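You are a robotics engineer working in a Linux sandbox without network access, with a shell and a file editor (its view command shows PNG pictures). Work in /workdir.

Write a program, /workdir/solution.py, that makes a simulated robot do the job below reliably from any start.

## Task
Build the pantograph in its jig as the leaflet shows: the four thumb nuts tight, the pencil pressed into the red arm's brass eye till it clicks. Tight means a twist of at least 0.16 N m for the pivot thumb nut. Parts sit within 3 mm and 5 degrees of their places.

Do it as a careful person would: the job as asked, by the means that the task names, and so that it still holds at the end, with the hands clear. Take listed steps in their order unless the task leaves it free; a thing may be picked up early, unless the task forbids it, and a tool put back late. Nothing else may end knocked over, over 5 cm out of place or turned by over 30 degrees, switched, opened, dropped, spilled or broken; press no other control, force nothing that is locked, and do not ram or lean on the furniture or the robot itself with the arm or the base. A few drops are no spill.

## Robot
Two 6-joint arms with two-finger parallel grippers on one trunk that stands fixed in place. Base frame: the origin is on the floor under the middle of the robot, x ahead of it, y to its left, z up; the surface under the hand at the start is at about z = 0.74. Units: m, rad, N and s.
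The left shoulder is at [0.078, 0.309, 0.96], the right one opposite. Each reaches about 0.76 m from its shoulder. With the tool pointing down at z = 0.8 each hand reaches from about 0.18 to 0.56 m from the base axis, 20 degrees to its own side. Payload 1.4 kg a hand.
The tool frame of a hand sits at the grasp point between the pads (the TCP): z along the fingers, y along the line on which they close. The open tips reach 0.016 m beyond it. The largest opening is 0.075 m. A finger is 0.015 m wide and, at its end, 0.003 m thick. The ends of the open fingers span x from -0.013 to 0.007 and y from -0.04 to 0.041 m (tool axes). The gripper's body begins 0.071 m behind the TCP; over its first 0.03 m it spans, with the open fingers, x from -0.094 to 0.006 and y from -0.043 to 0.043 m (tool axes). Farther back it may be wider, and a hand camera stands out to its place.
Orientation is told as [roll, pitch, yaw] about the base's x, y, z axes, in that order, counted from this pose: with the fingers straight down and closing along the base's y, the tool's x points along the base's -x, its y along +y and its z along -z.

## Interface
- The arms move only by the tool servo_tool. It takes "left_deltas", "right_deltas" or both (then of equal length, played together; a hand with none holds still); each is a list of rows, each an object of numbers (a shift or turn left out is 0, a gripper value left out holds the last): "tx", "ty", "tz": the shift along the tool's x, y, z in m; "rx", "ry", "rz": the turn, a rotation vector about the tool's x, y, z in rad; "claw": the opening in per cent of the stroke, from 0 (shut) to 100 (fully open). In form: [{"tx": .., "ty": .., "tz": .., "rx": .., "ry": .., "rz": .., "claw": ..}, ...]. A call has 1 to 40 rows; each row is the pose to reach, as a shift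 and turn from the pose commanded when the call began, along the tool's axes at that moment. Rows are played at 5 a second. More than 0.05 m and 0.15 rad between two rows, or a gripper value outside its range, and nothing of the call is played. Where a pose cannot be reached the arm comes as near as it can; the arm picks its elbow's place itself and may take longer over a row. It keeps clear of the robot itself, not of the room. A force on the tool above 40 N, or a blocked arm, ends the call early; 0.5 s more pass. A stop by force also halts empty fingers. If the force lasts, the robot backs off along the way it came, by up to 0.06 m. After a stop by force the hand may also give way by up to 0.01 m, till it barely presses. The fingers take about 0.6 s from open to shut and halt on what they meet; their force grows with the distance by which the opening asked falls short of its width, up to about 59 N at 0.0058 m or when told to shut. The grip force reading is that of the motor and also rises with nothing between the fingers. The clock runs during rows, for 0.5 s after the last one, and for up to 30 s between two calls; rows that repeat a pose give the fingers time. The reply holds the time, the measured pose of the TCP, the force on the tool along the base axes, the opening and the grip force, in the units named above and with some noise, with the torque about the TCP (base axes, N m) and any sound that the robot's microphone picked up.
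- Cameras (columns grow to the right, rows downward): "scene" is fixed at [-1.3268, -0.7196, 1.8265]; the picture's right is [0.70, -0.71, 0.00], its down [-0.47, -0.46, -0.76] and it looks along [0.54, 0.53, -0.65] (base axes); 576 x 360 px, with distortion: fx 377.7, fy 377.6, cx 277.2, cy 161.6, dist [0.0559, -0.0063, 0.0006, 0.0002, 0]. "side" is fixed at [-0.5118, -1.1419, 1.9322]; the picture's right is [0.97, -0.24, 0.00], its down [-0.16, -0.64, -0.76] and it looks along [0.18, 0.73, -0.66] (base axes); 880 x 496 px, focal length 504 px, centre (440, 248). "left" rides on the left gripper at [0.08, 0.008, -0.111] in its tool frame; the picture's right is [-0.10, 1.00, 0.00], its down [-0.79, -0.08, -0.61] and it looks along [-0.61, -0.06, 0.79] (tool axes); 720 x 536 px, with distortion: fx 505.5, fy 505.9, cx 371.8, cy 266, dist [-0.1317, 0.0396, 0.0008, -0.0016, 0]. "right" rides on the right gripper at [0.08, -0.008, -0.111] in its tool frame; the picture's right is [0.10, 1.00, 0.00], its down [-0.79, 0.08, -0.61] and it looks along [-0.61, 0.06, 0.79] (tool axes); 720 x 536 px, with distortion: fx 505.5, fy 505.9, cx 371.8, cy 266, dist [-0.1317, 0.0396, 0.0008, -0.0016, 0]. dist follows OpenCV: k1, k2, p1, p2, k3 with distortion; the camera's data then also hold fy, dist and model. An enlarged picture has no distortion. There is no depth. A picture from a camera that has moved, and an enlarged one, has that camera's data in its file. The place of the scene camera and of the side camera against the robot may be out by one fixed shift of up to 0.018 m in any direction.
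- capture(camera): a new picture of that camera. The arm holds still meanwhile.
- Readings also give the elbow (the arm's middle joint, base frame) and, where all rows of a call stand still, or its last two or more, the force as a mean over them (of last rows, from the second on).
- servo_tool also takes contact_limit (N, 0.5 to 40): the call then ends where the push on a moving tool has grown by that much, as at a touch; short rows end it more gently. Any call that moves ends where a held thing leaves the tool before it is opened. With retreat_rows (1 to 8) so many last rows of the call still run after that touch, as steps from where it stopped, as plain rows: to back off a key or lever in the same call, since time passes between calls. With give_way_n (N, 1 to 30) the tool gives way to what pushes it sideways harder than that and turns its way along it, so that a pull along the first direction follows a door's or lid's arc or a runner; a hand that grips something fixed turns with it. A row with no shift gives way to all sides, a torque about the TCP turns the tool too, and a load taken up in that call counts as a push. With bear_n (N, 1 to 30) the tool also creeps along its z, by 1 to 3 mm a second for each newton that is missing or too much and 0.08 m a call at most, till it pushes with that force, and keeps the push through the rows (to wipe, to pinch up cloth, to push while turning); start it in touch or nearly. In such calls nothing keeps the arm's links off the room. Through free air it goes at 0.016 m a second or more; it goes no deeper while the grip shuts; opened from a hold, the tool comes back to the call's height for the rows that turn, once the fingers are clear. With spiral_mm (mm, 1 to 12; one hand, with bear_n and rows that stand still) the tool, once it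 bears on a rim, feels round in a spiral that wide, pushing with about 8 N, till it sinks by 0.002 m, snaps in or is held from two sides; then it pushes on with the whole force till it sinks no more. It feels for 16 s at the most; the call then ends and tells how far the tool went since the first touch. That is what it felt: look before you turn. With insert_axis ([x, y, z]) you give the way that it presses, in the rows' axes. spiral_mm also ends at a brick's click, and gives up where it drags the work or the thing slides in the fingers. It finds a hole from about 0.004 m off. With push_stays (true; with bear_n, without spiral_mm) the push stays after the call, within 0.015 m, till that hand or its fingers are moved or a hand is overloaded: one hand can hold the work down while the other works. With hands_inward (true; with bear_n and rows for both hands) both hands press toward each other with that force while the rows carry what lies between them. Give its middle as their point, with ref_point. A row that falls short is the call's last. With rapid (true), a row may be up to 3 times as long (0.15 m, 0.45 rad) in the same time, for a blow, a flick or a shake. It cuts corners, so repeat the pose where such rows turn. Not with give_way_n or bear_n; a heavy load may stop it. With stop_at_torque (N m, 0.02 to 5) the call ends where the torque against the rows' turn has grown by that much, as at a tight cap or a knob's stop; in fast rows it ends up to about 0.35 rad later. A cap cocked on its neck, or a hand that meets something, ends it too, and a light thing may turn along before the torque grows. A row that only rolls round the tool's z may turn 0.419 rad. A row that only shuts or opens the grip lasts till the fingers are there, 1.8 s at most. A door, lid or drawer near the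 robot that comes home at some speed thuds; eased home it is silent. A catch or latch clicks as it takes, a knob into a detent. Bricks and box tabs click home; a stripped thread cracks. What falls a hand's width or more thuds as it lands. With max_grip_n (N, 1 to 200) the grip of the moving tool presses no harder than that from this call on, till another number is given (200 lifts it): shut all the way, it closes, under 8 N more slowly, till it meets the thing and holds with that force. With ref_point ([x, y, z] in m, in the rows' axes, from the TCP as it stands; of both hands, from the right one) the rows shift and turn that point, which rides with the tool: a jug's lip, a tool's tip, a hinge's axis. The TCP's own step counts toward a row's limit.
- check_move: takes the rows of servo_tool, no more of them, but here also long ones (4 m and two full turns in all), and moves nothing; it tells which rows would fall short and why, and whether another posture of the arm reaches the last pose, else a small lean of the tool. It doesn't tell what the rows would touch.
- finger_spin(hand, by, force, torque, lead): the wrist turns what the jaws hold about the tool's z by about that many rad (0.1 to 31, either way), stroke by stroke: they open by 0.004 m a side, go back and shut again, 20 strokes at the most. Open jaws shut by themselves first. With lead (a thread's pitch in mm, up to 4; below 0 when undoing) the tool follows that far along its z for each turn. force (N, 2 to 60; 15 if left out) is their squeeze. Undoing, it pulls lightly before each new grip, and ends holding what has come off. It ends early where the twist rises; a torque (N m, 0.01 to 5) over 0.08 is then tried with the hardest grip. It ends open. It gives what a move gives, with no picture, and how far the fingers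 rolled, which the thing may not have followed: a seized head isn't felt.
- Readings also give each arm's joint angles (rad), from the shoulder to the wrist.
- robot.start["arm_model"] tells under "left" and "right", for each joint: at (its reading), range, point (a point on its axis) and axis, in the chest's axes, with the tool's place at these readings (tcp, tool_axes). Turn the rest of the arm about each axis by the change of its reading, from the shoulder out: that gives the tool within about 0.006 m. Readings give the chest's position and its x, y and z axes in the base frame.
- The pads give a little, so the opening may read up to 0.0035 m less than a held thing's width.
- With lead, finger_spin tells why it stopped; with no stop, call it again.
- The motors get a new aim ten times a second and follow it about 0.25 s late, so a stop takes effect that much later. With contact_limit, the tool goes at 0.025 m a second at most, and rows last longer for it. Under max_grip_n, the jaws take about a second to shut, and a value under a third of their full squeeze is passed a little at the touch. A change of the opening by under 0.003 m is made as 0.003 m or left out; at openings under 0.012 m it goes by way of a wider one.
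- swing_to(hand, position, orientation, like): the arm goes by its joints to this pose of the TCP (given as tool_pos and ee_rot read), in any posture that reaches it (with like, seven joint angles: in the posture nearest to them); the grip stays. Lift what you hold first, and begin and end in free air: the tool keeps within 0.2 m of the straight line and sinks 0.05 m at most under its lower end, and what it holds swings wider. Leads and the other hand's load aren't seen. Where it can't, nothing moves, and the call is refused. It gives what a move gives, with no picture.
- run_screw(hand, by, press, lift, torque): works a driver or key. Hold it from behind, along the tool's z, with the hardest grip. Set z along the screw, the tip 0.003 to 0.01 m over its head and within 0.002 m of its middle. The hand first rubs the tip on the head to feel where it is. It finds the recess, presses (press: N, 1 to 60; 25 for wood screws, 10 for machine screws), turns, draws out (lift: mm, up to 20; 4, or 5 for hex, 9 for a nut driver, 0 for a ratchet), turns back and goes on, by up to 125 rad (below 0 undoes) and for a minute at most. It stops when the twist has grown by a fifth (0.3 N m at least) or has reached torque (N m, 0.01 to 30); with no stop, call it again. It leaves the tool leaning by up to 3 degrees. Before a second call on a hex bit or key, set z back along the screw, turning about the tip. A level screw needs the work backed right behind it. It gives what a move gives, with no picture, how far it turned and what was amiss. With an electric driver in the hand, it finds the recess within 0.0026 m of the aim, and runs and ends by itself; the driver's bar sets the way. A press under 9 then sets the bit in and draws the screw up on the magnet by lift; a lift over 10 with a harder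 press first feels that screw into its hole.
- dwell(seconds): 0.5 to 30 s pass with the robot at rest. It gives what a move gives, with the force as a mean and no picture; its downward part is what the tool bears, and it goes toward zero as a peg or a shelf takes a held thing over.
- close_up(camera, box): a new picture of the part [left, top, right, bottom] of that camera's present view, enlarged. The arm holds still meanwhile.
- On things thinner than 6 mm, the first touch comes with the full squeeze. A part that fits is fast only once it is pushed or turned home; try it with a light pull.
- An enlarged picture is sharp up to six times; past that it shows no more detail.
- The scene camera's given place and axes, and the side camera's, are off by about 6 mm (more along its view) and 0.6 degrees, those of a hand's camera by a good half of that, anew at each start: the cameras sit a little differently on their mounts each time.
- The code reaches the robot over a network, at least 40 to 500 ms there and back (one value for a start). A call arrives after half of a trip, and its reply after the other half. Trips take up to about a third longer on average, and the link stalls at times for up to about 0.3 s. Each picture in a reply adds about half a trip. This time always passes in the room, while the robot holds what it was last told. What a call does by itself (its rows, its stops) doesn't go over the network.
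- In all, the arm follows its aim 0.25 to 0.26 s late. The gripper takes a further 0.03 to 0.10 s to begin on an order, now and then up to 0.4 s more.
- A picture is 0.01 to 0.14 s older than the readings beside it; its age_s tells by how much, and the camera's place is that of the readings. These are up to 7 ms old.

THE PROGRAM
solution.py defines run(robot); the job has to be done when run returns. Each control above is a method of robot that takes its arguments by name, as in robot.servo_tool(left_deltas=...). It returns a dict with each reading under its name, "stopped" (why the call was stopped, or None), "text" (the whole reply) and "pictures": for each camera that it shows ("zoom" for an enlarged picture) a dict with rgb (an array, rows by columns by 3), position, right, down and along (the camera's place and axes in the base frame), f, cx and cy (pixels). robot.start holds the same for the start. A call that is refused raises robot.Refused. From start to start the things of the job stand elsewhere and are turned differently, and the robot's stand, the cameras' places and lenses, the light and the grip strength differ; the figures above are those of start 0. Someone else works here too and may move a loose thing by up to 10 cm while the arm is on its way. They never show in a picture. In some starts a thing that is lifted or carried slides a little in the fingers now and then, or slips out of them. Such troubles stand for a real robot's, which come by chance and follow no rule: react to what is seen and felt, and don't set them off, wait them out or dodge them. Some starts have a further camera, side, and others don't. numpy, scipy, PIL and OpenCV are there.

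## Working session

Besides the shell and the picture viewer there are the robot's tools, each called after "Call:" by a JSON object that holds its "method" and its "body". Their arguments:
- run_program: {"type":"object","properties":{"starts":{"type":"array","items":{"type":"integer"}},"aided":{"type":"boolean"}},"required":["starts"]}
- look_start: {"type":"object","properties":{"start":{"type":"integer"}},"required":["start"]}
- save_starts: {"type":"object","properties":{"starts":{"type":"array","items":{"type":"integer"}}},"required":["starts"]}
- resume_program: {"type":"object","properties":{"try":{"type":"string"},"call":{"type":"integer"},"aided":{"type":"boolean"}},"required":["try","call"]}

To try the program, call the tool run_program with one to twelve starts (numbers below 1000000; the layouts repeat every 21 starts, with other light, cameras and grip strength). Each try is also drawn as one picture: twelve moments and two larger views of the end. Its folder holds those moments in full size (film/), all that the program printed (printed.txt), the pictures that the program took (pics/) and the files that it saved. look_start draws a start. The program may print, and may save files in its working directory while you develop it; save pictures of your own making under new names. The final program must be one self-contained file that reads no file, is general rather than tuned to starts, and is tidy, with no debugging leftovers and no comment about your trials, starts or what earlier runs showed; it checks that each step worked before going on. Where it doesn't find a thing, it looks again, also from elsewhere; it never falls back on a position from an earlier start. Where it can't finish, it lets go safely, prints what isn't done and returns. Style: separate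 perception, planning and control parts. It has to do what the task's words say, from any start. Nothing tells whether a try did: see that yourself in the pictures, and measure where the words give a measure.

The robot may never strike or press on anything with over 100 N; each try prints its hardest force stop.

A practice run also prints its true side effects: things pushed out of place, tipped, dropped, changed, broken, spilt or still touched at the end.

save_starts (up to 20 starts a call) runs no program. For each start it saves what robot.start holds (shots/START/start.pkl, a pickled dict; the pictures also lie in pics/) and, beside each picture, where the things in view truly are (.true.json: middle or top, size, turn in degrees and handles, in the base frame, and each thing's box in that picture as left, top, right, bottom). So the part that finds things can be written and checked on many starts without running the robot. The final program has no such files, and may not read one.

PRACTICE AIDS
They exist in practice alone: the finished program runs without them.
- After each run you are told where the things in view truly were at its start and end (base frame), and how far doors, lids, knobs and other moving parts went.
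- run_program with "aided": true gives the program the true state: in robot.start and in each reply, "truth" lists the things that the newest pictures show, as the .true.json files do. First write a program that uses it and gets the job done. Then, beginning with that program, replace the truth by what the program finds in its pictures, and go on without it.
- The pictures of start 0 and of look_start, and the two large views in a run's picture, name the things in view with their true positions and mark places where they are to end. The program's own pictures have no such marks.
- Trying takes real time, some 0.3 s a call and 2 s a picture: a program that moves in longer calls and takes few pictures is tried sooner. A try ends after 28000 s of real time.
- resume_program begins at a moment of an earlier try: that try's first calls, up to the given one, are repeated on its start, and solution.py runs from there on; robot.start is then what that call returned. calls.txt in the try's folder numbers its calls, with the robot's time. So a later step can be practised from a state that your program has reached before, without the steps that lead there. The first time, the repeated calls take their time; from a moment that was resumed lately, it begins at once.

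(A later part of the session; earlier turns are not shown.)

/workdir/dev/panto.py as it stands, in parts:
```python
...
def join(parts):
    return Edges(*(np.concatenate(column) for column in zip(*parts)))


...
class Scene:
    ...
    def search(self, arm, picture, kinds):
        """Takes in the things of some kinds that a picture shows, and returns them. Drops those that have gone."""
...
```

```bash
cd /workdir; cat > dev/nz3.py <<'E'
import re,glob,sys,numpy as np
sys.path.insert(0,'/workdir/dev'); from panto import SEAT,LEAFLET
ST={s.name:s for g in LEAFLET for s in g}
for f in sorted(sum((glob.glob(f'/workdir/runs/{g}/printed.txt') for g in sys.argv[1:]),[])):
    step=None; seq=[]; jy=0
    for l in open(f):
        m=re.search(r'prepared .*? yaw (\S+)',l)
        if m: jy=float(m.group(1))
        m=re.search(r'STEP (.*)',l)
        if m: step=m.group(1); seq=[]
        if step and (step.endswith(('arm','link','pencil'))):
            m=re.search(r'pick .* (left|right) (final).*-> \[.*?\] (L\d+) y(\S+)',l)
            if m: seq=[m.group(1)[0]+m.group(3)+'y'+m.group(4)]; yaw=np.radians(float(m.group(4))-jy)
            m=re.search(r' work \[(.*?)\] tilt (\S+) \[(.*?)\]',l)
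            if m and seq:
                p=np.array(m.group(1).split(),float)-1000*np.mean([SEAT[s] for s in ST[step].studs[-2:] or ['pencil']],0)
                a=p[0]*np.cos(yaw)+p[1]*np.sin(yaw); b=-p[0]*np.sin(yaw)+p[1]*np.cos(yaw)
                seq.append(f"({a:+.1f},{b:+.1f},{p[2]:.0f})")
            if ('seated' in l or 'heard' in l or 'REGROUP' in l) and seq: print(f.split('/')[-2][-2:],step[:3],' '.join(seq[:9])); seq=[]
E
python dev/nz3.py '050*' | sort -k2,2 -k3.2,3.4; grep -h -A22 "STEP pencil" runs/050_start7[0158]/printed.txt | grep -v -e nofix -e hold | cut -c1-150
```

```text
80 low lL0y-41 (-1.3,-1.5,39) (-0.9,-0.9,34) (-0.2,-0.8,14)
70 low lL28y-36 (-0.6,+0.1,37) (-0.1,+0.3,13)
72 low lL28y-42 (-0.4,+0.6,37) (+0.0,-0.5,13)
73 low lL28y-39 (+0.4,+0.2,38) (-0.3,+0.4,14)
74 low lL28y-40 (+0.4,+0.1,38) (-0.4,+0.1,14)
76 low lL28y-38 (-0.0,-0.3,38) (+0.3,+0.1,14)
77 low lL28y-41 (-0.5,-0.3,37) (+2.4,-0.9,12)
78 low lL28y-43 (-0.1,+0.3,37) (-0.6,+0.7,38) (+1.6,-0.6,38) (-1.5,+0.2,38) (+0.2,+1.3,37) (+2.2,-0.4,41) (+6.9,+0.9,42) (-0.8,+0.3,41)
79 low lL28y-40 (-0.4,+0.1,39) (+0.3,+0.1,14)
81 low lL28y-38 (+0.2,+0.0,38) (+1.1,+0.4,13)
71 low lL35y-39 (+0.1,+0.3,38) (+0.6,+0.1,39) (+1.6,-0.4,14)
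75 low lL35y-38 (-0.4,+0.2,37) (-1.1,+0.0,12)
80 low lL35y-41 (+0.3,-0.5,37) (+0.5,+0.7,38) (+1.7,+0.5,38) (-1.4,+0.8,37) (+0.0,+1.0,38) (+0.6,-0.3,38) (+3.6,+0.4,38) (-5.1,-0.1,35)
70 pen rL0y34 (-3.2,+0.5,23) (-1.7,+0.6,20) (+2.0,-0.1,-16) (+2.3,-0.2,-16) (+2.4,-0.1,-16) (+2.3,-0.3,-17) (+2.3,-0.2,-17)
72 pen rL0y28 (-2.3,+0.3,20) (+2.0,-0.2,-16) (+1.5,-0.3,-16) (+1.4,+0.1,-17) (+1.5,-0.2,-17) (+1.5,+0.2,-17)
74 pen rL0y0 (-2.3,-0.7,20) (+3.1,-0.2,-15) (+3.2,-0.2,-15) (+2.6,-0.2,-16) (+2.6,-0.5,-16)
75 pen rL0y17 (-2.5,+0.2,20) (+1.1,+0.2,-17) (+1.0,-0.4,-17) (+1.2,+0.3,-17) (+1.1,-0.2,-17) (+1.1,+0.2,-18)
76 pen rL0y62 (-1.1,-0.1,20) (+1.7,-0.1,-18) (+0.5,-0.1,-18) (+0.9,-0.4,-18) (+1.1,-0.3,-19)
79 pen rL0y30 (-2.1,+0.0,20) (+0.3,+1.0,-16) (+0.4,+1.1,-16) (+0.1,+1.0,-16) (+0.1,+1.1,-17) (-0.2,+0.9,-17)
78 pen rL10y27 (-1.6,+0.6,20) (+1.3,-0.4,-16) (+0.5,+0.1,-16) (+0.5,-0.2,-17)
71 pen rL20y31
71 pen rL28y31 (-1.6,-0.4,19) (-0.5,-0.5,-16) (-1.8,+0.9,-16)
80 pen rL20y59 (-1.2,+0.0,15) (-0.8,+1.0,-16) (-0.9,+0.3,-16) (-1.5,+0.8,-16)
80 red lL20y39 (-1.2,+0.9,34) (-0.9,+0.3,20)
76 red lL35y42 (-0.3,+0.0,37) (-0.6,+0.5,19)
79 red lL35y40 (-0.1,+0.9,35) (-0.1,+1.4,19)
71 red lL46y41 (+0.1,+0.1,36) (-0.3,+1.6,36) (+0.4,+2.1,19)
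78 red lL46y37 (+0.3,+1.1,35) (+0.7,+0.5,18)
81 red lL41y42 (-0.1,+1.5,33) (-1.0,+0.0,21)
72 red rL0y38 (-0.0,-0.1,36) (-0.1,-0.3,20)
74 red rL0y40 (-1.7,+0.8,33) (+0.5,+0.9,20)
70 red rL10y44 (-0.1,-0.2,36) (-0.9,-0.2,19)
73 red rL28y41 (+0.2,+0.1,37) (-1.0,+0.3,21)
75 red rL20y42 (+0.9,-0.1,39) (-1.1,+0.1,34) (-1.2,-0.3,19)
75 upp lL0y42 (+0.0,+1.2,36) (-0.1,+0.4,21)
76 upp lL0y42 (-0.7,+0.7,37) (-1.2,+1.1,36) (+0.1,+0.8,36) (+0.6,+0.3,19)
73 upp lL10y41 (+0.3,-0.0,39) (+0.1,+0.8,16)
74 upp lL10y40 (+0.4,-0.2,39) (-0.4,-0.6,39) (+0.7,+0.7,16)
78 upp lL10y37 (-1.4,+1.5,34) (-0.5,+1.5,33) (+1.1,-0.1,16)
70 upp lL20y44 (-0.3,+0.6,36) (-0.5,+0.1,18)
79 upp lL28y40 (-0.6,+0.5,35) (-0.1,+0.2,19)
80 upp lL28y39 (-0.1,+0.2,38) (+0.6,+0.4,19)
71 upp lL35y41 (-0.2,+1.3,37) (-0.6,+0.4,19)
72 upp lL35y38 (+0.1,+0.0,38) (+1.3,+0.1,19)
81 upp lL35y42 (-0.2,+0.4,37) (-0.7,+0.6,36) (+1.5,+0.4,36) (-1.3,+0.5,37) (-0.4,+1.6,37) (+0.4,-0.9,36) (+3.2,-0.7,38) (-3.2,+1.0,38)
70 yel lL28y-36 (-1.0,-0.3,36) (-0.1,+0.0,13)
71 yel lL20y-39 (-0.3,-0.7,38) (+1.2,-1.2,15)
72 yel lL20y-42 (-1.6,-0.0,37) (-1.0,-0.8,14)
73 yel lL20y-39 (-0.8,+0.0,35) (-0.8,+0.9,14)
74 yel lL20y-40 (+0.2,+0.4,39) (+0.8,-0.1,14)
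75 yel lL20y-38 (-0.7,-0.5,34) (-1.0,-1.0,13)
77 yel lL20y-41 (-1.4,-0.4,32) (-0.6,-0.1,14)
80 yel lL20y-41 (+0.9,+1.6,38) (-0.3,-0.7,36) (+0.2,-0.7,14)
81 yel lL28y-38 (-0.3,-0.1,35) (+1.0,-0.6,20)
78 yel lL35y-43 (-1.2,-1.0,35) (+1.0,+0.3,18)
79 yel lL35y-40 (-0.1,-0.1,35) (-0.2,-0.6,14)
76 yel lL46y-38 (-0.5,-0.9,36) (+0.5,+0.3,14)
[793 1667s] STEP pencil
[795 1675s]  pick pencil in stand 0.75 right final 2.0 0.008  [ 457 -456  821] L0 y-18 -> [ 367 -212  824] L0 y34 
[799 1680s]   measure pencil in stand 0.88 197 [ 2.4 -0.2 -0.9] [ 461.9 -457.2  741.4] yaw 27 tilt 0.2
[815 1703s]   work [  -3.  -181.2   23.4] tilt 0.7 [-2.4, -0.6, 4.4] 
[822 1711s]   work [  -1.8 -180.3   20.3] tilt 0.8 [-1.0, -0.5, 0.7] 
[829 1725s]   leaning left [108.4  88.9  40.9] [-3.0, -0.4, 11.9]
[830 1727s]   work [   1.8 -179.1  -16. ] tilt 0.4 [1.0, 0.0, 9.8] 
[831 1729s]   work [   2.1 -179.   -16. ] tilt 0.5 [0.2, -0.3, 7.4] 
[832 1731s]   work [   2.1 -178.9  -16.3] tilt 0.5 [0.6, -0.2, 11.3] 
[833 1733s]   work [   2.1 -179.1  -16.6] tilt 0.4 [-2.5, -1.4, 14.1] 
[834 1735s]   work [   2.1 -179.   -16.9] tilt 0.4 [-0.6, 0.1, 15.9] 
[835 1737s]   note heard: snap
[835 1737s]   work [   2.6 -179.2  -18. ] tilt 0.5 [0.8, 0.0, 19.6] heard: snap
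[836 1738s]   work [   2.1 -179.6  -17.1] tilt 0.4 [-1.3, 0.6, 2.8] 
[ck 839 call 839 t=1744]
[839 1744s] STEP far joint
[839 1744s]  press [214.5   0.   40.3]
[844 1757s]   leaning right [212.5  -2.1  38.7] [-2.5, -0.7, 9.6]
--
[926 2006s] STEP pencil
[930 2018s]  pick pencil in stand 0.87 right final 2.4 0.008  [ 606 -301  821] L20 y-3 -> [442 -46 824] L20 y31 
[934 2024s]   measure pencil in stand 0.95 205 [0.4 1.7 0.1] [ 610.3 -299.   742.9] yaw -2 tilt 0.2
pencil: the fingers closed to 0.0140 m on the pencil in stand
[938 2032s] REGROUP [('right', None, 0.026)]
[ck 939 call 939 t=2034]
[939 2034s] STEP pencil
[941 2037s]  pick pencil in stand 0.84 right final 2.5 0.008  [ 608 -301  821] L28 y12 -> [442 -47 824] L28 y31 
[945 2045s]   measure pencil in stand 0.97 171 [-0.8  0.3 -1.2] [ 611.6 -300.2  741.2] yaw -3 tilt 0.5
[960 2069s]   work [  -1.2 -181.2   19.4] tilt 0.7 [-0.6, -0.4, 0.7] 
[966 2084s]   leaning left [107.1  88.9  41.5] [-4.2, 0.9, 14.4]
[967 2086s]   work [  -0.2 -180.7  -16. ] tilt 0.2 [-0.6, 0.6, 11.9] 
[968 2088s]   work [  -2.  -180.1  -16.3] tilt 0.4 [3.4, 2.2, 9.0] 
[969 2090s]   note heard: snap
[969 2090s]   work [  -2.3 -181.7  -17.9] tilt 0.5 [1.5, 2.5, 11.9] heard: snap
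[970 2092s]   work [   0.3 -179.5  -16.2] tilt 0.2 [-1.5, -0.5, 1.7] 
[ck 973 call 973 t=2098]
[973 2098s] STEP far joint
[973 2098s]  press [214.5   0.   40.4]
[979 2112s]   leaning left [213.7   0.   39.7] [-6.8, 1.4, 10.8]
[982 2115s]   seated thumb nut 0.87 82 [-0.2  0.4  0.4]
[ck 982 call 982 t=2115]
[982 2115s] STEP left joint
[982 2115s]  press [107.2  90.   39.5]
[987 2125s]   leaning left [107.2  88.8  41.4] [-2.4, 0.3, 11.5]
[990 2127s]   seated thumb nut 0.83 75 [-0.1 -0.4 -0.2]
--
[859 1629s] STEP pencil
[861 1636s]  pick pencil in stand 0.76 right final 2.0 0.008  [ 438 -466  821] L0 y-30 -> [ 391 -194  824] L0 y17 
[865 1641s]   measure pencil in stand 0.91 193 [ 1.7 -0.5 -1.9] [ 441.5 -468.   740.1] yaw -0 tilt 0.3
[877 1656s]   work [  -2.5 -180.5   19.6] tilt 0.8 [-0.2, -0.3, 0.0] 
[884 1670s]   leaning left [104.2  91.6  40.2] [-5.0, 2.2, 13.8]
[885 1672s]   work [   1.  -179.5  -16.7] tilt 0.2 [0.5, -0.4, 8.7] 
[886 1673s]   work [   1.1 -180.1  -16.6] tilt 0.2 [1.1, 2.0, 6.5] 
[887 1675s]   work [   1.1 -179.4  -17.2] tilt 0.2 [0.0, 0.1, 10.4] 
[888 1677s]   work [   1.1 -179.9  -17.2] tilt 0.2 [1.0, 1.3, 10.8] 
[889 1679s]   work [   1.  -179.5  -17.8] tilt 0.2 [-0.5, -0.8, 15.3] 
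[890 1680s]   note heard: snap
[890 1680s]   work [   1.5 -179.7  -19.4] tilt 0.2 [-0.8, 0.1, 18.9] heard: snap
[891 1682s]   work [   1.8 -179.6  -17.5] tilt 0.3 [0.4, 1.4, 3.7] 
[ck 894 call 894 t=1687]
[894 1687s] STEP far joint
[894 1687s]  press [214.5   0.   40. ]
[899 1699s]   leaning right [214.5  -1.4  38.2] [-1.5, -1.0, 10.5]
[902 1701s]   seated thumb nut 0.91 82 [-0.  -0.3  0.3]
[ck 902 call 902 t=1701]
--
[856 1660s] STEP pencil
[860 1670s]  pick pencil in stand 0.83 right final 2.1 0.008  [ 477 -264  820] L10 y2 -> [434 -48 823] L10 y27 
[864 1674s]   measure pencil in stand 0.96 202 [-0.2  2.1 -0.4] [ 480.9 -262.   741.5] yaw 32 tilt 0.3
[883 1695s]   work [  -1.7 -180.3   19.5] tilt 0.4 [0.4, 0.9, 1.2] 
[890 1708s]   leaning left [107.   88.3  41.1] [-3.5, 0.9, 12.9]
[891 1709s]   work [   1.3 -179.7  -15.9] tilt 0.3 [2.3, 2.6, 9.7] 
[892 1711s]   work [   0.4 -179.6  -16.3] tilt 0.1 [-0.6, -0.8, 7.5] 
[893 1713s]   work [   0.5 -179.9  -16.9] tilt 0.2 [-1.4, -0.8, 11.6] 
[894 1715s]   note heard: snap
[894 1715s]   work [   0.  -178.8  -17.8] tilt 0.2 [-1.7, -1.3, 15.4] heard: snap
[895 1716s]   work [   1. -178.  -17.] tilt 0.4 [1.4, 1.1, 2.6] 
[ck 898 call 898 t=1721]
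[898 1721s] STEP far joint
[898 1721s]  press [214.5   0.   41.7]
[903 1733s]   leaning left [210.9   0.8  38. ] [-2.2, 0.7, 9.5]
[905 1735s]   seated thumb nut 0.81 82 [-0.2 -0.1  0.6]
[ck 905 call 905 t=1735]
[905 1735s] STEP left joint
```

```bash
cd /workdir && wc -l src/*.py && cat src/90_job.py
```

```text
   150 src/10_geometry.py
   156 src/15_shapes.py
    92 src/20_things.py
   108 src/25_robot.py
   177 src/30_vision.py
    72 src/35_jig.py
   226 src/40_parts.py
    80 src/45_calibration.py
   280 src/50_scene.py
    62 src/60_terrain.py
    87 src/62_grasps.py
   273 src/64_planner.py
   227 src/70_arm.py
   258 src/80_worker.py
   151 src/85_skills.py
   309 src/90_job.py
  2708 total
# ----------------------------------------------------------------------------
# The job: the leaflet's steps, each one checked, and what is done when one goes wrong
# ----------------------------------------------------------------------------

MOST_FAILURES = 10
SEATED_WITHIN = 0.002


def kinds_for(step):
    return ("pencil in stand", "pencil") if step.kind == "pencil" else (step.kind,)


class Job(Fitter):
    def __init__(self, robot):
        super().__init__(robot)
        self.setbacks = (Trouble, robot.Refused)
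        self.ready, self.done, self.failures = False, set(), Counter()
        self.last_place = None

    def first_move(self, thing, step):
        """The first move that brings a part to its place, or a rough pinch where it is hard to grasp, or None."""
        move = plan_move(self.scene, self.arms, thing, self.scene.jig @ step.place)
        if thing.kind not in BARS and (move is None or move.strain > AWKWARD):
            pinch = plan_pinch(self.scene, self.arms, thing)
            if pinch and (move is None or pinch.strain < move.strain):
                return pinch
        return move

    def choose(self, step):
        """The loose part that is best taken for a step."""
        def enough():
            return self.scene.loose(*kinds_for(step))

        def cost(thing):
            move = plan_move(self.scene, self.arms, thing, self.scene.jig @ step.place)
            return (move.cost if move else 2 * AWKWARD) - 12 * min(thing.score, 0.7)

        if not enough() and self.last_place is not None:
            self.seek(kinds_like(step.kind), self.last_place, enough)
        if not enough():
            self.survey(self.arms, kinds_like(step.kind), enough)
        if not enough():
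            raise Trouble(f"no {step.kind} is found")
        return min(enough(), key=cost) if len(enough()) > 1 else enough()[0]

    def find(self, step):
        """Chooses a part, and makes sure by a close look that it lies where it is thought to. Tells it and its first move."""
        checked = []
        for _ in range(8):
            thing = self.choose(step)
            move, self.last_place = self.first_move(thing, step), thing.middle
            if thing in checked:
                return thing, move
            if move:
                checked += [thing] + self.inspect(move.arm, thing, thing.pose @ move.grasp.tool)
            else:
                checked += [thing] + self.inspect(self.nearest_arm(thing.middle), thing)
        raise Trouble(f"no {step.kind} is found")

    def occupant(self, step):
        """The peg that an earlier attempt has left in or on a step's socket, or None."""
        if step.kind not in PEGS or not self.failures[step.name]:
            return None
        peg = Thing(step.kind, self.scene.jig @ step.place)
        arm = self.nearest_arm(peg.middle)
        pictures = list(self.views_of(arm, peg, peg.pose, (0, 0.6, -0.6)))
        return self.scene.occupant(arm, pictures, peg) if pictures else None

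    def fetch(self, step):
        """Brings a part over its place, by way of the jig where it has to be taken anew."""
        occupant = self.occupant(step)
        for _ in range(6):
            thing, move = (occupant, self.first_move(occupant, step)) if occupant else self.find(step)
            occupant = None
            drag = plan_drag(self.scene, self.arms, thing) if move is None or move.strain > AWKWARD + 3 else None
            if drag:
                self.drag(thing, drag)
                continue
            if move is None:
                self.scene.doubt(thing)
                break
            self.pick(thing, move)
            if move.goal is None:
                self.set_down(move.arm)
                continue
            self.carry(move.arm, move.goal)
            if move.final:
                return move
            self.lay_down(move.arm, move.goal)
            self.let_go(move.arm)
        raise Trouble(f"the {step.kind} cannot be brought to its place")

    def height_in_place(self, arm, thing, step):
        """How far a thing stands above its place, or None if it is not seen there from any of three sides.

        A peg that leans toward the camera looks much like an upright one, so a poor sight of it needs a second one.
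        """
        place = nearest_alike(thing.kind, self.scene.jig @ step.place, thing.pose)
        heights = []
        for picture in self.views_of(arm, thing, place, (None, 0.55, -0.55)):
            fit = self.scene.measure_seated(picture, thing, place)
            off = apply(fit.pose - place, thing.shape.middle)
            if fit.support > 0.6 and fit.count > 20 and norm(off[:2]) < 0.003 and off[2] > -0.003:
                if thing.kind not in PEGS or fit.support > 0.8 or any(abs(off[2] - height) < 0.003 for height in heights):
                    thing.pose = shifted(place, Z * off[2])
                    return off[2]
                heights.append(off[2])
        return None

    def confirm(self, arm, thing, step):
        """Makes sure by sight that a thing sits in its place. One that hangs part way down is pressed home."""
        height = self.height_in_place(arm, thing, step)
        if height is not None and SEATED_WITHIN < height < (np.inf if step.studs else 0.0065):
            holes = [apply(inv(thing.pose) @ self.scene.jig, SEAT[stud])[0] for stud in step.studs]
            for x in [hole - np.copysign(0.03, hole) for hole in holes] or [0]:
                arm = self.press(apply(thing.pose, (x, 0, thing.shape.corners[:, 2].max())))
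            height = self.height_in_place(arm, thing, step)
        if height is None or height > SEATED_WITHIN + 0.001:
            thing.seat = None
            if thing.kind in BARS:
                self.find_anew(thing)
            raise Trouble(f"the {thing.kind} does not sit in its place")
        thing.pose, thing.seat = shifted(thing.pose, -Z * height), step.name

    def perform(self, step):
        {"pencil": self.fit_pencil, "thumb nut": self.fit_nut, "joint": self.bed_down}.get(step.kind, self.fit_part)(step)
        self.done.add(step.name)

    def place(self, step):
        """Puts a part in its place, unless it is there already. Tells the part, and a hand that is near it."""
        thing = self.scene.seated(step.name)
        if thing:
            return thing, self.nearest_arm(thing.middle)
        move = self.fetch(step)
        thing = move.arm.held
        if step.studs:
            self.thread(move.arm, move.goal, step.studs)
        else:
            self.plug(move.arm, move.goal)
        thing.seat = step.name
        self.let_go(move.arm)
        return thing, move.arm

    def clear_socket(self, step):
        """Takes away an arm that has come to lie over a peg's place."""
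        for bar in self.scene.loose(*BARS):
            over = abs(apply(inv(bar.pose) @ self.scene.jig, SEAT[step.name])[:2]) < bar.shape.pieces[0].half[:2] + 0.016
            move = over.all() and plan_move(self.scene, self.arms, bar, bar.pose)
            if move:
                self.pick(bar, move)
                self.set_down(move.arm)

    def fit_part(self, step):
        if step.kind in PEGS:
            self.clear_socket(step)
        thing, arm = self.place(step)
        self.confirm(arm, thing, step)

    def fit_nut(self, step):
        """A nut is lifted again only if it is seen perched on the stud's tip, as it may have caught the thread."""
        nut, arm = self.place(step)
        height = self.height_in_place(arm, nut, step)
        if height is None:
            self.scene.doubt(nut)
        elif height > THREAD_LENGTH + 0.0035:
            nut.seat = None
            raise Trouble("the nut is not on its stud")
        arm = self.tighten(nut, self.scene.jig @ step.place)
        if not self.is_down(arm, nut, step) and not self.is_down(self.press_nut(nut), nut, step):
            raise Trouble("the nut is not down on the arms")

    def is_down(self, arm, nut, step):
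        height = self.height_in_place(arm, nut, step)
        return height is not None and height < SEATED_WITHIN + 0.0005

    def press_nut(self, nut):
        return self.press(apply(nut.pose, Z * NUT_HEIGHT))

    def fit_pencil(self, step):
        """A pencil that already stands in the eye is not lifted again, as the whole frame might come with it."""
        pencil = self.scene.seated(step.name)
        if pencil:
            move = plan_move(self.scene, self.arms, pencil, pencil.pose)
            if move is None:
                raise Trouble("no hand can press the pencil")
            self.take_hold(pencil, move)
        else:
            move = self.fetch(step)
            pencil = move.arm.held
            self.enter_eye(move.arm, move.goal)
        pencil.seat = step.name
        with self.frame_held_down(move.arm):
            clicked = self.press_home(move.arm, move.goal)
        if not clicked:
            self.confirm(move.arm, pencil, step)
            raise Trouble("the pencil does not click in")

    @contextlib.contextmanager
    def frame_held_down(self, busy):
        """A push on the eye levers the frame up, so the left hand leans on the left joint while the right one is busy."""
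        right, left = self.arms
        plan = plan_press(self.scene, [left], apply(self.scene.seated("left nut").pose, Z * NUT_HEIGHT))
        helping = busy is right and plan is not None
        if helping:
            self.lean_on(plan, 10)
        yield
        if helping:
            left.rise(HOVER)

    def bed_down(self, step):
        """Presses a joint into its socket, out of which the pencil's push may have levered it."""
        nut_step = next(other for other in NUT_STEPS if other.studs == step.studs)
        nut = self.scene.seated(nut_step.name)
        if not self.is_down(self.press_nut(nut), nut, nut_step):
            raise Trouble("the joint does not go down in its socket")

    def regroup(self, step):
        """After a setback: gets the hands empty and clear, and finds what has fallen."""
        if step.kind in BARS:
            self.scene.astray.add(step.kind)
            self.reopen_posts(step)
        for arm in self.arms:
            if not arm.parked:
                arm.troubles.append(arm.pose)
            if arm.held and arm.held.seat is None and arm.empty:
                self.recover_fallen(arm, step)
            else:
                self.release(arm)

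    def reopen_posts(self, step):
        """An arm that did not go on may have disturbed its posts, so those that are still bare are checked again."""
        covered = {stud for group in LEAFLET for other in group if other.name in self.done for stud in other.studs}
        self.done -= set(step.studs) - covered

    def find_anew(self, thing):
        """Forgets where a thing was, and searches for it round there."""
        self.scene.things.remove(thing)
        self.scene.astray.add(thing.kind)
        self.last_place, count = thing.middle * (1, 1, 0) + Z * TABLE, len(self.scene.loose(thing.kind))
        self.seek(kinds_like(thing.kind), self.last_place, lambda: len(self.scene.loose(thing.kind)) > count)

    def release(self, arm):
        if arm.held is None:
            if arm.pose[2, 3] < CRUISE:
                arm.rise(HOVER, opening=arm.opening + FINGER_ROOM, fingers_first=True)
        elif arm.held.seat or arm.empty:
            self.let_go(arm)
        else:
            self.set_down(arm)

    def recover_fallen(self, arm, step):
        """Finds what has slipped out of a hand. Over its place, it may have fallen into it."""
        thing, arm.held = arm.held, None
        arm.rise(0.03, opening=STROKE)
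        near = thing.kind == step.kind and norm(apply(self.scene.jig @ step.place - thing.pose, thing.shape.middle)) < 0.06
        if near and self.height_in_place(arm, thing, step) is not None:
            thing.seat = step.name
        else:
            self.find_anew(thing)

    def set_down(self, arm):
        arm.rise(0.03, 0.008)
        goal = plan_set_down(self.scene, arm)
        if goal is None:
            goal = self.origins[arm.held.kind]
        self.carry(arm, goal)
        self.lay_down(arm, goal)
        self.let_go(arm)

    def next_step(self):
        """The step of the leaflet's first unfinished picture that has failed least."""
        for group in LEAFLET:
            steps = [step for step in group if step.name not in self.done]
            if steps:
                return min(steps, key=lambda step: self.failures[step.name] // 2)
        return None

    def build(self):
        upset = None
        while (step := self.next_step()) and self.failures[step.name] < MOST_FAILURES:
            try:
                if upset:
                    self.regroup(upset)
                    upset = None
                elif not self.ready:
                    self.prepare()
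                    self.ready = True
                else:
                    self.perform(step)
            except self.setbacks as setback:
                print(f"{step.name}: {setback}")
                self.failures[step.name] += 1
                upset = step

    def withdraw(self):
        for arm in self.arms:
            for action in (self.release, self.park):
                try:
                    action(arm)
                except self.setbacks as setback:
                    print(f"withdrawing the {arm.name} arm: {setback}")


def run(robot):
    job = Job(robot)
    job.build()
    job.withdraw()
    undone = [step.name for group in LEAFLET for step in group if step.name not in job.done]
    print("Not done: " + ", ".join(undone) if undone else "The pantograph is built.")
```

```bash
cd /workdir && cat src/85_skills.py && cat src/80_worker.py
```

```text
# ----------------------------------------------------------------------------
# Control: fitting the parts
# ----------------------------------------------------------------------------

ASIDE = np.array([(0, 0), (0, 0), (1.8, 0), (-1.8, 0), (0, 1.5), (0, -1.5), (3.5, 0), (-3.5, 0),
                  (1.8, 1.7), (-1.8, -1.7), (1.8, -1.7), (-1.8, 1.7), (5, 0), (-5, 0)]) / 1000
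THREAD_LENGTH = 0.006
THREAD_PITCH = 0.001
MOST_TURNS = 10
TURNING_GRIP = 40
TIGHT = 0.22
HARDEST_PUSH = 31


def aside(arm):
    """Shifts to try round an aim; widest along the camera's line of sight, where it measures worst."""
    ahead = unit((arm.pose @ arm.calibration.mount)[:3, 2] * (1, 1, 0))
    return ASIDE @ [ahead, np.cross(Z, ahead)]


class Fitter(Worker):
    def plug(self, arm, seat):
        """Dips one corner of a square peg into its socket, pushes it into the socket's corner, and rights it."""
        block, terrain = arm.held.shape.pieces[0], Terrain(self.scene, arm.held)
        inward = np.sign(apply(inv(seat), arm.chain.shoulder)[:2])
        for corner in 2 * ((1, 1), (-1, -1), (1, -1), (-1, 1)):
            low = block.centre + block.half * (*inward * corner, -1)
            toward = unit(seat[:3, :3] @ (*inward * corner, 0))
            depth = self.scene.jig[2, 3] - apply(seat, low)[2]
            tilted = turned(seat, np.cross(Z, toward) * 0.0012 / block.half[0], apply(seat, low))
            over = shifted(tilted, Z * (depth - 0.002) - toward * 0.004)
            if not (can_hold(arm, terrain, seat) and can_hold(arm, terrain, over)):
                continue
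            arm.move(shifted(over, Z * 0.016) @ inv(arm.hold))
            self.check_hold(arm)
            drop = arm.poise(over, low, np.array([0.8, 0.8, 1, 30, 30, 10]) / 1000, 0.006)
            arm.work([(None, -Z * 3, 2), (shifted(over, toward * 0.004), toward * 4 - Z * 2.5, 4), (None, toward * 4 - Z * 2.5, 2),
                      (shifted(seat, Z * (depth - 0.006)), toward * 2 - Z * 3, 7), (seat, -Z * 5, 3)], low, drop + 0.001)
            off = apply(inv(seat) @ arm.load, low) - low
            if off[2] + abs(off[:2]).max() < 0.0035:
                return
            arm.rise(0.022, 0.004)
        raise Trouble(f"the {arm.held.kind} does not go into its socket")

    def thread(self, arm, goal, studs):
        """Lowers the holes of an arm, or of a nut, over their studs."""
        is_nut = arm.held.kind == "thumb nut"
        tips = apply(self.scene.jig, [SEAT[stud] + Z * (SEATED + STUD_TOP) for stud in studs[-2:]])
        over = shifted(goal, Z * (tips[0, 2] - goal[2, 3]))
        holes = apply(inv(over), tips)
        within = np.array([0.5, 0.5, 1, 15, 15, 50 if is_nut else 6]) / 1000
        for shift in aside(arm):
            arm.move(shifted(over, Z * 0.012) @ inv(arm.hold))
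            self.check_hold(arm)
            drop = arm.poise(shifted(over, shift), holes.mean(0), within)
            arm.work([(None, -Z * 3, 3)] * is_nut, holes.mean(0), drop + 0.003)
            if not is_nut:
                arm.move(shifted(over, shift - Z * 0.011) @ inv(arm.hold), 0.003)
            if (apply(arm.load, holes) - tips)[:, 2].max() < (-0.004 if is_nut else -0.006):
                break
            arm.rise(0.022, 0.004)
        else:
            raise Trouble(f"the {arm.held.kind} does not go over its studs")
        if not is_nut:
            arm.work([(goal, 0 * Z, 5), (goal, -Z * 2, 2)], holes.mean(0))

    def tighten(self, nut, place):
        """Turns a nut down its thread, stroke by stroke, till its twist stops three strokes in a row."""
        middle = apply(place, Z * WHEEL)
        plan = plan_strokes(self.scene, self.arms, nut, middle)
        if plan is None:
            raise Trouble("no hand can turn the nut")
        arm, pad = plan.arm, pad_point(plan.lean, WHEEL_DEPTH)
        yaws = np.linspace(plan.first, plan.last, int((plan.first - plan.last) / 0.2) + 2)

        def tools(rise):
            return [pad_tool(middle + Z * rise, plan.lean, yaw, WHEEL_DEPTH) for yaw in yaws]

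        def route(rise):
            return [arm.motors(tool) for tool in tools(rise)]

        self.travel(arm, route(HOVER)[-1], NUT_OPENING)
        for part in np.array_split(route(0.025)[::-1], 2):
            arm.run(part)
            self.look(arm)
        height, way_in, stops = nut.pose[2, 3] - place[2, 3], [], 0
        for turns in np.arange(0, MOST_TURNS, (plan.first - plan.last) / (2 * np.pi)):
            rise = max(height - turns * THREAD_PITCH, 0.0015)
            arm.run(way_in + [route(rise + k)[0] for k in (0.004, 0.002, 0)], NUT_OPENING, fingers_first=True, rapid=True)
            self.straddle(arm, tools(rise)[0], pad)
            stroke = route(rise)
            stops = stops + 1 if self.twist(arm, stroke[1:], pad) else 0
            if arm.opening < NUT_WIDTH / 2:
                self.scene.doubt(nut)
            if not arm.spans(NUT_WIDTH):
                raise Trouble(f"the fingers closed to {arm.opening:.4f} m on the nut")
            if stops == 3:
                arm.grip(NUT_OPENING)
                arm.rise(HOVER)
                return arm
            way_in = route(rise + 0.004)[np.linalg.norm(stroke - arm.q, axis=1).argmin():0:-1]
        raise Trouble("the nut does not come tight")

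    @staticmethod
    def straddle(arm, tool, pad):
        """Settles the open fingers beside a nut, and comes anew from above if one of them has caught on it."""
        within = GRASP_WITHIN * (1.7, 1.7, 1.5, 2, 2, 4)
        for _ in range(3):
            if arm.miss(tool, pad)[2] > -0.008 and arm.settle(tool, within, pad, tries=4) < 2.5:
                return
            arm.rise(0.015, 0.005)
            arm.run(arm.lowering(arm.poise(tool, pad, within, 0.015), pad))
        raise Trouble("the fingers do not get round the nut")

    @staticmethod
    def twist(arm, stroke, pad):
        """Grips and turns, pressing lightly. Tells whether the twist of a tight nut ended the stroke."""
        try:
            arm.run(stroke, 0, [-2 * Z] * len(stroke), pad, fingers_first=True, rapid=True,
                    max_grip_n=TURNING_GRIP, stop_at_torque=TIGHT)
        except Stop as stop:
            if "torque" not in str(stop):
                raise
            return True
        return False

    def enter_eye(self, arm, goal):
        """Puts the pencil's tip through the red arm's eye, and lowers it onto its collar."""
        eye = shifted(goal, Z * COLLAR)
        for shift in aside(arm):
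            arm.move(shifted(eye, Z * 0.012) @ inv(arm.hold))
            self.check_hold(arm)
            drop = arm.poise(shifted(eye, 1.5 * shift), 0 * Z, np.array([0.8, 0.8, 1, 20, 20, 80]) / 1000)
            arm.work([(None, -Z, 2)], 0 * Z, drop + 0.006)
            if arm.load[2, 3] < eye[2, 3] - 0.005:
                arm.move(shifted(goal, Z * 0.003) @ inv(arm.hold), 0.004)
                if arm.load[2, 3] < goal[2, 3] + 0.012:
                    return
            arm.move(shifted(eye, Z * 0.012) @ inv(arm.hold), 0.004)
        raise Trouble("the pencil does not go into the eye")

    def press_home(self, arm, goal):
        """Presses the pencil ever harder till it clicks, and lets go of it. Tells whether it clicked."""
        arm.clicked = False
        for force in range(8, 52, 4):
            arm.work([(goal, -Z * (force - 4), 1), (goal, -Z * force, 3)], 0 * Z)
            if arm.clicked or arm.push > HARDEST_PUSH:
                break
        arm.work([(None, -Z * 2, 1)], 0 * Z)
        self.let_go(arm)
        return arm.clicked

# ----------------------------------------------------------------------------
# Control: looking around, going about, and taking things
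# ----------------------------------------------------------------------------

STOCK = {"pivot post": 3, "tracer post": 1, "anchor block": 1, "anchor arm": 1, "link arm": 2, "pencil arm": 1,
         "thumb nut": 4, "pencil in stand": 1, "post holder": 1}
LOOKOUTS = {"right": ((-0.07, -0.32), (0.08, -0.38), (0.27, -0.34), (0.29, -0.1), (-0.03, -0.1)),
            "left": ((0.29, 0.03), (0.1, 0.34), (-0.03, 0.05))}
SMALL_KINDS = tuple(kind for kind in STOCK if kind not in BARS)
GRASP_WITHIN = np.array([0.0015, 0.0015, 0.0015, 0.03, 0.03, 0.03])


def kinds_like(kind):
    """The kinds that are looked for together with one."""
    return BARS if kind in BARS else SMALL_KINDS + ("pencil",) * (kind == "pencil")


def zoom_box(picture, point, scale):
    """The part of a whole picture that shows a point's surroundings at a given number of pixels per metre."""
    size = np.array([picture.width, picture.height])
    half = size / 2 * np.clip(picture.scale(point) / scale, 0.2, 1)
    centre = np.clip(picture.project(point), half, size - half)
    return np.r_[centre - half, centre + half]


class Worker:
    def __init__(self, robot):
        self.arms = [Arm(robot, "right"), Arm(robot, "left")]
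        self.scene, self.origins = Scene(), {}
        self.random = np.random.default_rng(0)

    def look(self, arm):
        picture = self.scene.view(arm, arm.picture())
        self.scene.locate_hand(arm, picture)
        return picture

    def look_closely(self, arm, picture, point, scale):
        if scale < 1.3 * picture.scale(point):
            return picture
        return self.scene.view(arm, arm.picture(zoom_box(picture, point, scale)))

    def clear_way(self, arm):
        for other in self.arms:
            if other is not arm and not other.parked:
                self.park(other)

    def travel(self, arm, goal, opening=None):
        """Takes a hand to the goal's joint angles, with the other one out of the way."""
        self.clear_way(arm)
        self.fly(arm, goal, opening)

    def fly(self, arm, goal, opening=None):
        if arm.parked or not arm.in_step:
            arm.synchronise()
        arm.parked = False
        route = [goal] if self.scene.jig is None or arm.calibration.last_fix is None else transit(
            arm, Terrain(self.scene, arm.held), goal, max(arm.opening, opening or 0))
        arm.run(route, opening)

    def park(self, arm):
        self.fly(arm, arm.home)
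        arm.parked = True

    def go_and_look(self, arm, point, distance=0.33, yaws=None, opening=STROKE, steepness=(0, 1)):
        terrain = Terrain(self.scene, arm.held) if arm.calibration.last_fix else None
        goal = view_pose(arm, terrain, point, distance, yaws, steepness)
        if goal is None:
            return None
        self.travel(arm, goal, None if arm.held else opening)
        return self.look(arm)

    def calibrate(self, arm):
        """Finds the jig with an arm's camera, and the fingers in front of it."""
        side = -arm.chain.side
        spots = [(x, y, TABLE) for x in (0.45, 0.36, 0.56) for y in (0.1, 0.33, -0.08, 0.22)]
        if self.scene.jig is not None:
            spots = 4 * [apply(self.scene.jig, (0.08, 0.05 * side, 0))]
        for spot in spots:
            self.go_and_look(arm, spot + self.random.uniform(-1, 1, 3) * (0.03, 0.03, 0), 0.38)
            if arm.calibration.last_fix:
                break
        else:
            raise Trouble(f"the {arm.name} camera does not find the jig")
        for turn in (0.5, -0.4, 0):
            pictures = []
            for opening, swing in ((STROKE, turn), (0, -turn)):
                spot = apply(self.scene.jig, (0.05, 0.09 * side, 0))
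                self.go_and_look(arm, spot, 0.27, [heading(spot - arm.chain.shoulder) + swing], opening)
                pictures.append((arm.last_picture, arm.opening))
            if locate_fingers(arm, pictures):
                return
        raise Trouble(f"the {arm.name} camera does not find the fingers")

    def survey(self, arms, kinds, enough):
        """Looks over the table, then from other sides and with the fingers otherwise, till enough is found."""
        first = not self.scene.things
        for variation, opening in ((not first, STROKE), (1, 0), (1, STROKE)):
            for arm, (x, y) in ((arm, spot) for arm in arms for spot in LOOKOUTS[arm.name]):
                if variation and enough():
                    return
                dx, dy, turn = self.random.uniform(-1, 1, 3) * (0.05, 0.05, 0.8) * variation
                point = apply(self.scene.jig, (x + dx, y + dy, -JIG_THICKNESS))
                yaws = heading(point - arm.chain.shoulder) + turn + np.linspace(-0.3, 0.3, 3)
                picture = self.go_and_look(arm, point, yaws=yaws, opening=opening) or self.go_and_look(arm, point)
                if picture is not None:
                    self.scene.search(arm, picture, kinds)

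    def prepare(self):
        for arm in self.arms:
            raised = shifted(arm.pose, Z * (1.04 - arm.pose[2, 3]))
            arm.run([np.clip(arm.motors(raised), *JOINT_RANGE.T), arm.home])
            arm.parked = True
        for arm in self.arms[::-1]:
            self.calibrate(arm)
        self.survey(self.arms, STOCK, lambda: all(len(self.scene.loose(kind)) >= count for kind, count in STOCK.items()))

    def inspect(self, arm, thing, tool=None):
        """Searches a thing's neighbourhood from close by, from the side on which it is to be taken. Tells what it saw."""
        yaw = heading(thing.middle - arm.chain.shoulder) if tool is None else heading(tool[:3, 1]) - np.pi / 2
        yaws = yaw + (0, 0.6, -0.6)[thing.misses % 3] + np.linspace(-0.3, 0.3, 5)
        distance = 0.3 if thing.kind in BARS else 0.21
        picture = (self.go_and_look(arm, thing.middle, distance, yaws, steepness=(0.68, 1))
                   or self.go_and_look(arm, thing.middle, distance, steepness=(0.68, 1)))
        score, thing.score, seen = thing.score, 0, []
        if picture is not None:
            picture = self.look_closely(arm, picture, thing.middle, 500 / distance)
            seen = self.scene.search(arm, picture, kinds_like(thing.kind))
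        if thing not in seen:
            thing.score = score
            self.scene.doubt(thing)
        return seen

    def seek(self, kinds, point, enough):
        """Searches round a point from several sides, till enough is found."""
        arm = self.nearest_arm(point)
        for turn, distance in ((0, 0.33), (0.6, 0.28), (-0.6, 0.28)):
            if not enough():
                yaws = heading(point - arm.chain.shoulder) + turn + np.linspace(-0.2, 0.2, 3)
                picture = self.go_and_look(arm, point, distance, yaws)
                if picture is not None:
                    self.scene.search(arm, picture, kinds)

    def views_of(self, arm, thing, place, turns):
        """Close pictures of a place from the given sides; a side of None is where the hand stands."""
        middle = apply(place, thing.shape.middle)
        for turn in turns:
            if turn is None:
                picture = self.look(arm)
            else:
                yaws = heading(middle - arm.chain.shoulder) + turn + np.linspace(-0.2, 0.2, 3)
                picture = self.go_and_look(arm, middle, 0.3 if thing.kind in BARS else 0.2, yaws, steepness=(0.5, 0.75))
            if picture is not None:
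                yield picture if thing.kind in BARS else self.look_closely(arm, picture, middle, 4300)

    def nearest_arm(self, point):
        return min(self.arms, key=lambda arm: norm(point - arm.chain.shoulder) + 0.05 * arm.parked)

    def examine(self, arm, thing):
        """Measures a loose thing between the open fingers."""
        picture = self.look(arm)
        if thing.kind not in BARS:
            picture = self.look_closely(arm, picture, thing.middle, 4300)
        fit = self.scene.measure(picture, self.scene.materials(arm, picture), thing)
        if fit and fit.support < 0.5:
            self.scene.doubt(thing)
            raise Trouble(f"the {thing.kind} is not where it was")
        if fit:
            thing.pose = fit.pose

    def take_hold(self, thing, move):
        arm, grasp = move.arm, move.grasp
        opening, pad = grasp.width + FINGER_ROOM, apply(inv(grasp.tool), grasp.point)
        self.travel(arm, arm.motors(shifted(thing.pose @ grasp.tool, Z * HOVER)), opening)
        arm.move(shifted(thing.pose @ grasp.tool, Z * 0.022), 0.012)
        self.examine(arm, thing)
        target = thing.pose @ grasp.tool
        if norm(arm.reachable(target) - target) > 0.0035:
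            raise Trouble(f"the {thing.kind} is out of reach")
        arm.settle(shifted(target, Z * 0.02), GRASP_WITHIN * (1.5, 1.5, 4, 1.5, 1.5, 1.5), pad)
        arm.run(arm.lowering(arm.poise(target, pad, GRASP_WITHIN, 0.006), pad))
        arm.grip(0)
        if arm.empty or not (grasp.rough or arm.spans(grasp.width)):
            width = arm.opening
            arm.grip(max(opening, width + FINGER_ROOM))
            raise Trouble(f"the fingers closed to {width:.4f} m on the {thing.kind}")
        slip = to_twist(inv(arm.pose @ pose(pad)) @ target @ pose(pad)) * (1, 0, 1, 0, 1, 0)
        arm.held, arm.grasp, arm.hold = thing, grasp, pose(pad) @ from_twist(slip) @ pose(-pad) @ inv(grasp.tool)
        if thing.kind not in self.origins or not self.scene.on_board(thing.middle):
            self.origins[thing.kind.removesuffix(" in stand")] = thing.pose

    def pick(self, thing, move):
        self.take_hold(thing, move)
        tool = thing.pose @ move.grasp.tool
        if thing.kind == "pencil in stand":
            self.scene.things.append(Thing("pencil stand", thing.pose))
            thing.kind = "pencil"
            move.arm.rise(0.06, 0.005, tool)
        else:
            move.arm.rise(HOVER, start=tool)

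    def drag(self, thing, plan):
        """Draws a thing nearer with the fingertips on its top. An upright one is only brushed, as it will topple."""
        arm, tip, planned = plan.press.arm, plan.press.tip, thing.middle
        self.travel(arm, arm.motors(shifted(plan.tools[0], Z * 0.025)), 0)
        self.examine(arm, thing)
        tools = [shifted(tool, thing.middle - planned - Z * 0.008) for tool in plan.tools]
        route = arm.lowering(arm.poise(tools[0], tip, GRASP_WITHIN, 0.018), tip)
        force = 0 if thing.pose[2, 2] > 0.9 else 2.5
        arm.run(route + [arm.motors(tool) for tool in tools[:1] + tools], point=tip,
                forces=np.outer([0] * len(route) + [0.5] + [1] * len(tools), -Z * force))
        thing.pose = shifted(thing.pose, apply(tools[-1], tip) - apply(tools[0], tip))
        arm.rise(HOVER)

    def lean_on(self, plan, force=8):
        """Sets the shut fingertips on the work, and leaves them pressing on it."""
        arm = plan.arm
        self.fly(arm, arm.motors(shifted(plan.tool, Z * HOVER)), 0)
        self.look(arm)
        route = arm.lowering(arm.poise(plan.tool, plan.tip, GRASP_WITHIN, 0.01), plan.tip)
        arm.run(route + route[-1:] * 4, forces=np.outer([0] * len(route) + [0.3, 0.7, 1, 1], -Z * force), point=plan.tip)

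    def press(self, point):
        """Presses a point of the work down. Tells which arm did it."""
        plan = plan_press(self.scene, self.arms, point)
        if plan is None:
            raise Trouble("no hand can press the work down")
        self.clear_way(plan.arm)
        self.lean_on(plan)
        plan.arm.rise(HOVER)
        return plan.arm

    def check_hold(self, arm):
        """Measures the hand against the jig, and the held thing against the hand."""
        if arm.empty:
            raise Trouble(f"the {arm.held.kind} slipped out of the fingers")
        picture = self.look(arm)
        if arm.grasp.rough:
            return
        data = arm.last_picture
        if arm.held.kind not in BARS:
            data = arm.picture(zoom_box(picture, apply(arm.held.pose, arm.held.shape.middle), 6000))
        fit = locate_held(arm, data)
        if fit.support > 0.55:
            arm.hold = fit.pose

    def carry(self, arm, goal):
        """Brings the held thing over a goal, and measures how it is held."""
        self.travel(arm, arm.motors(shifted(goal, Z * 0.04) @ inv(arm.hold)))
        self.check_hold(arm)

    def let_go(self, arm):
        arm.held.pose, arm.held = arm.load, None
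        arm.grip(arm.grasp.width + FINGER_ROOM)
        arm.rise(HOVER)

    def lay_down(self, arm, goal):
        arm.work([(shifted(goal, Z * 0.008), 0 * Z, 4), (shifted(goal, -Z * 0.002), 0 * Z, 4)], arm.held.shape.middle)
```

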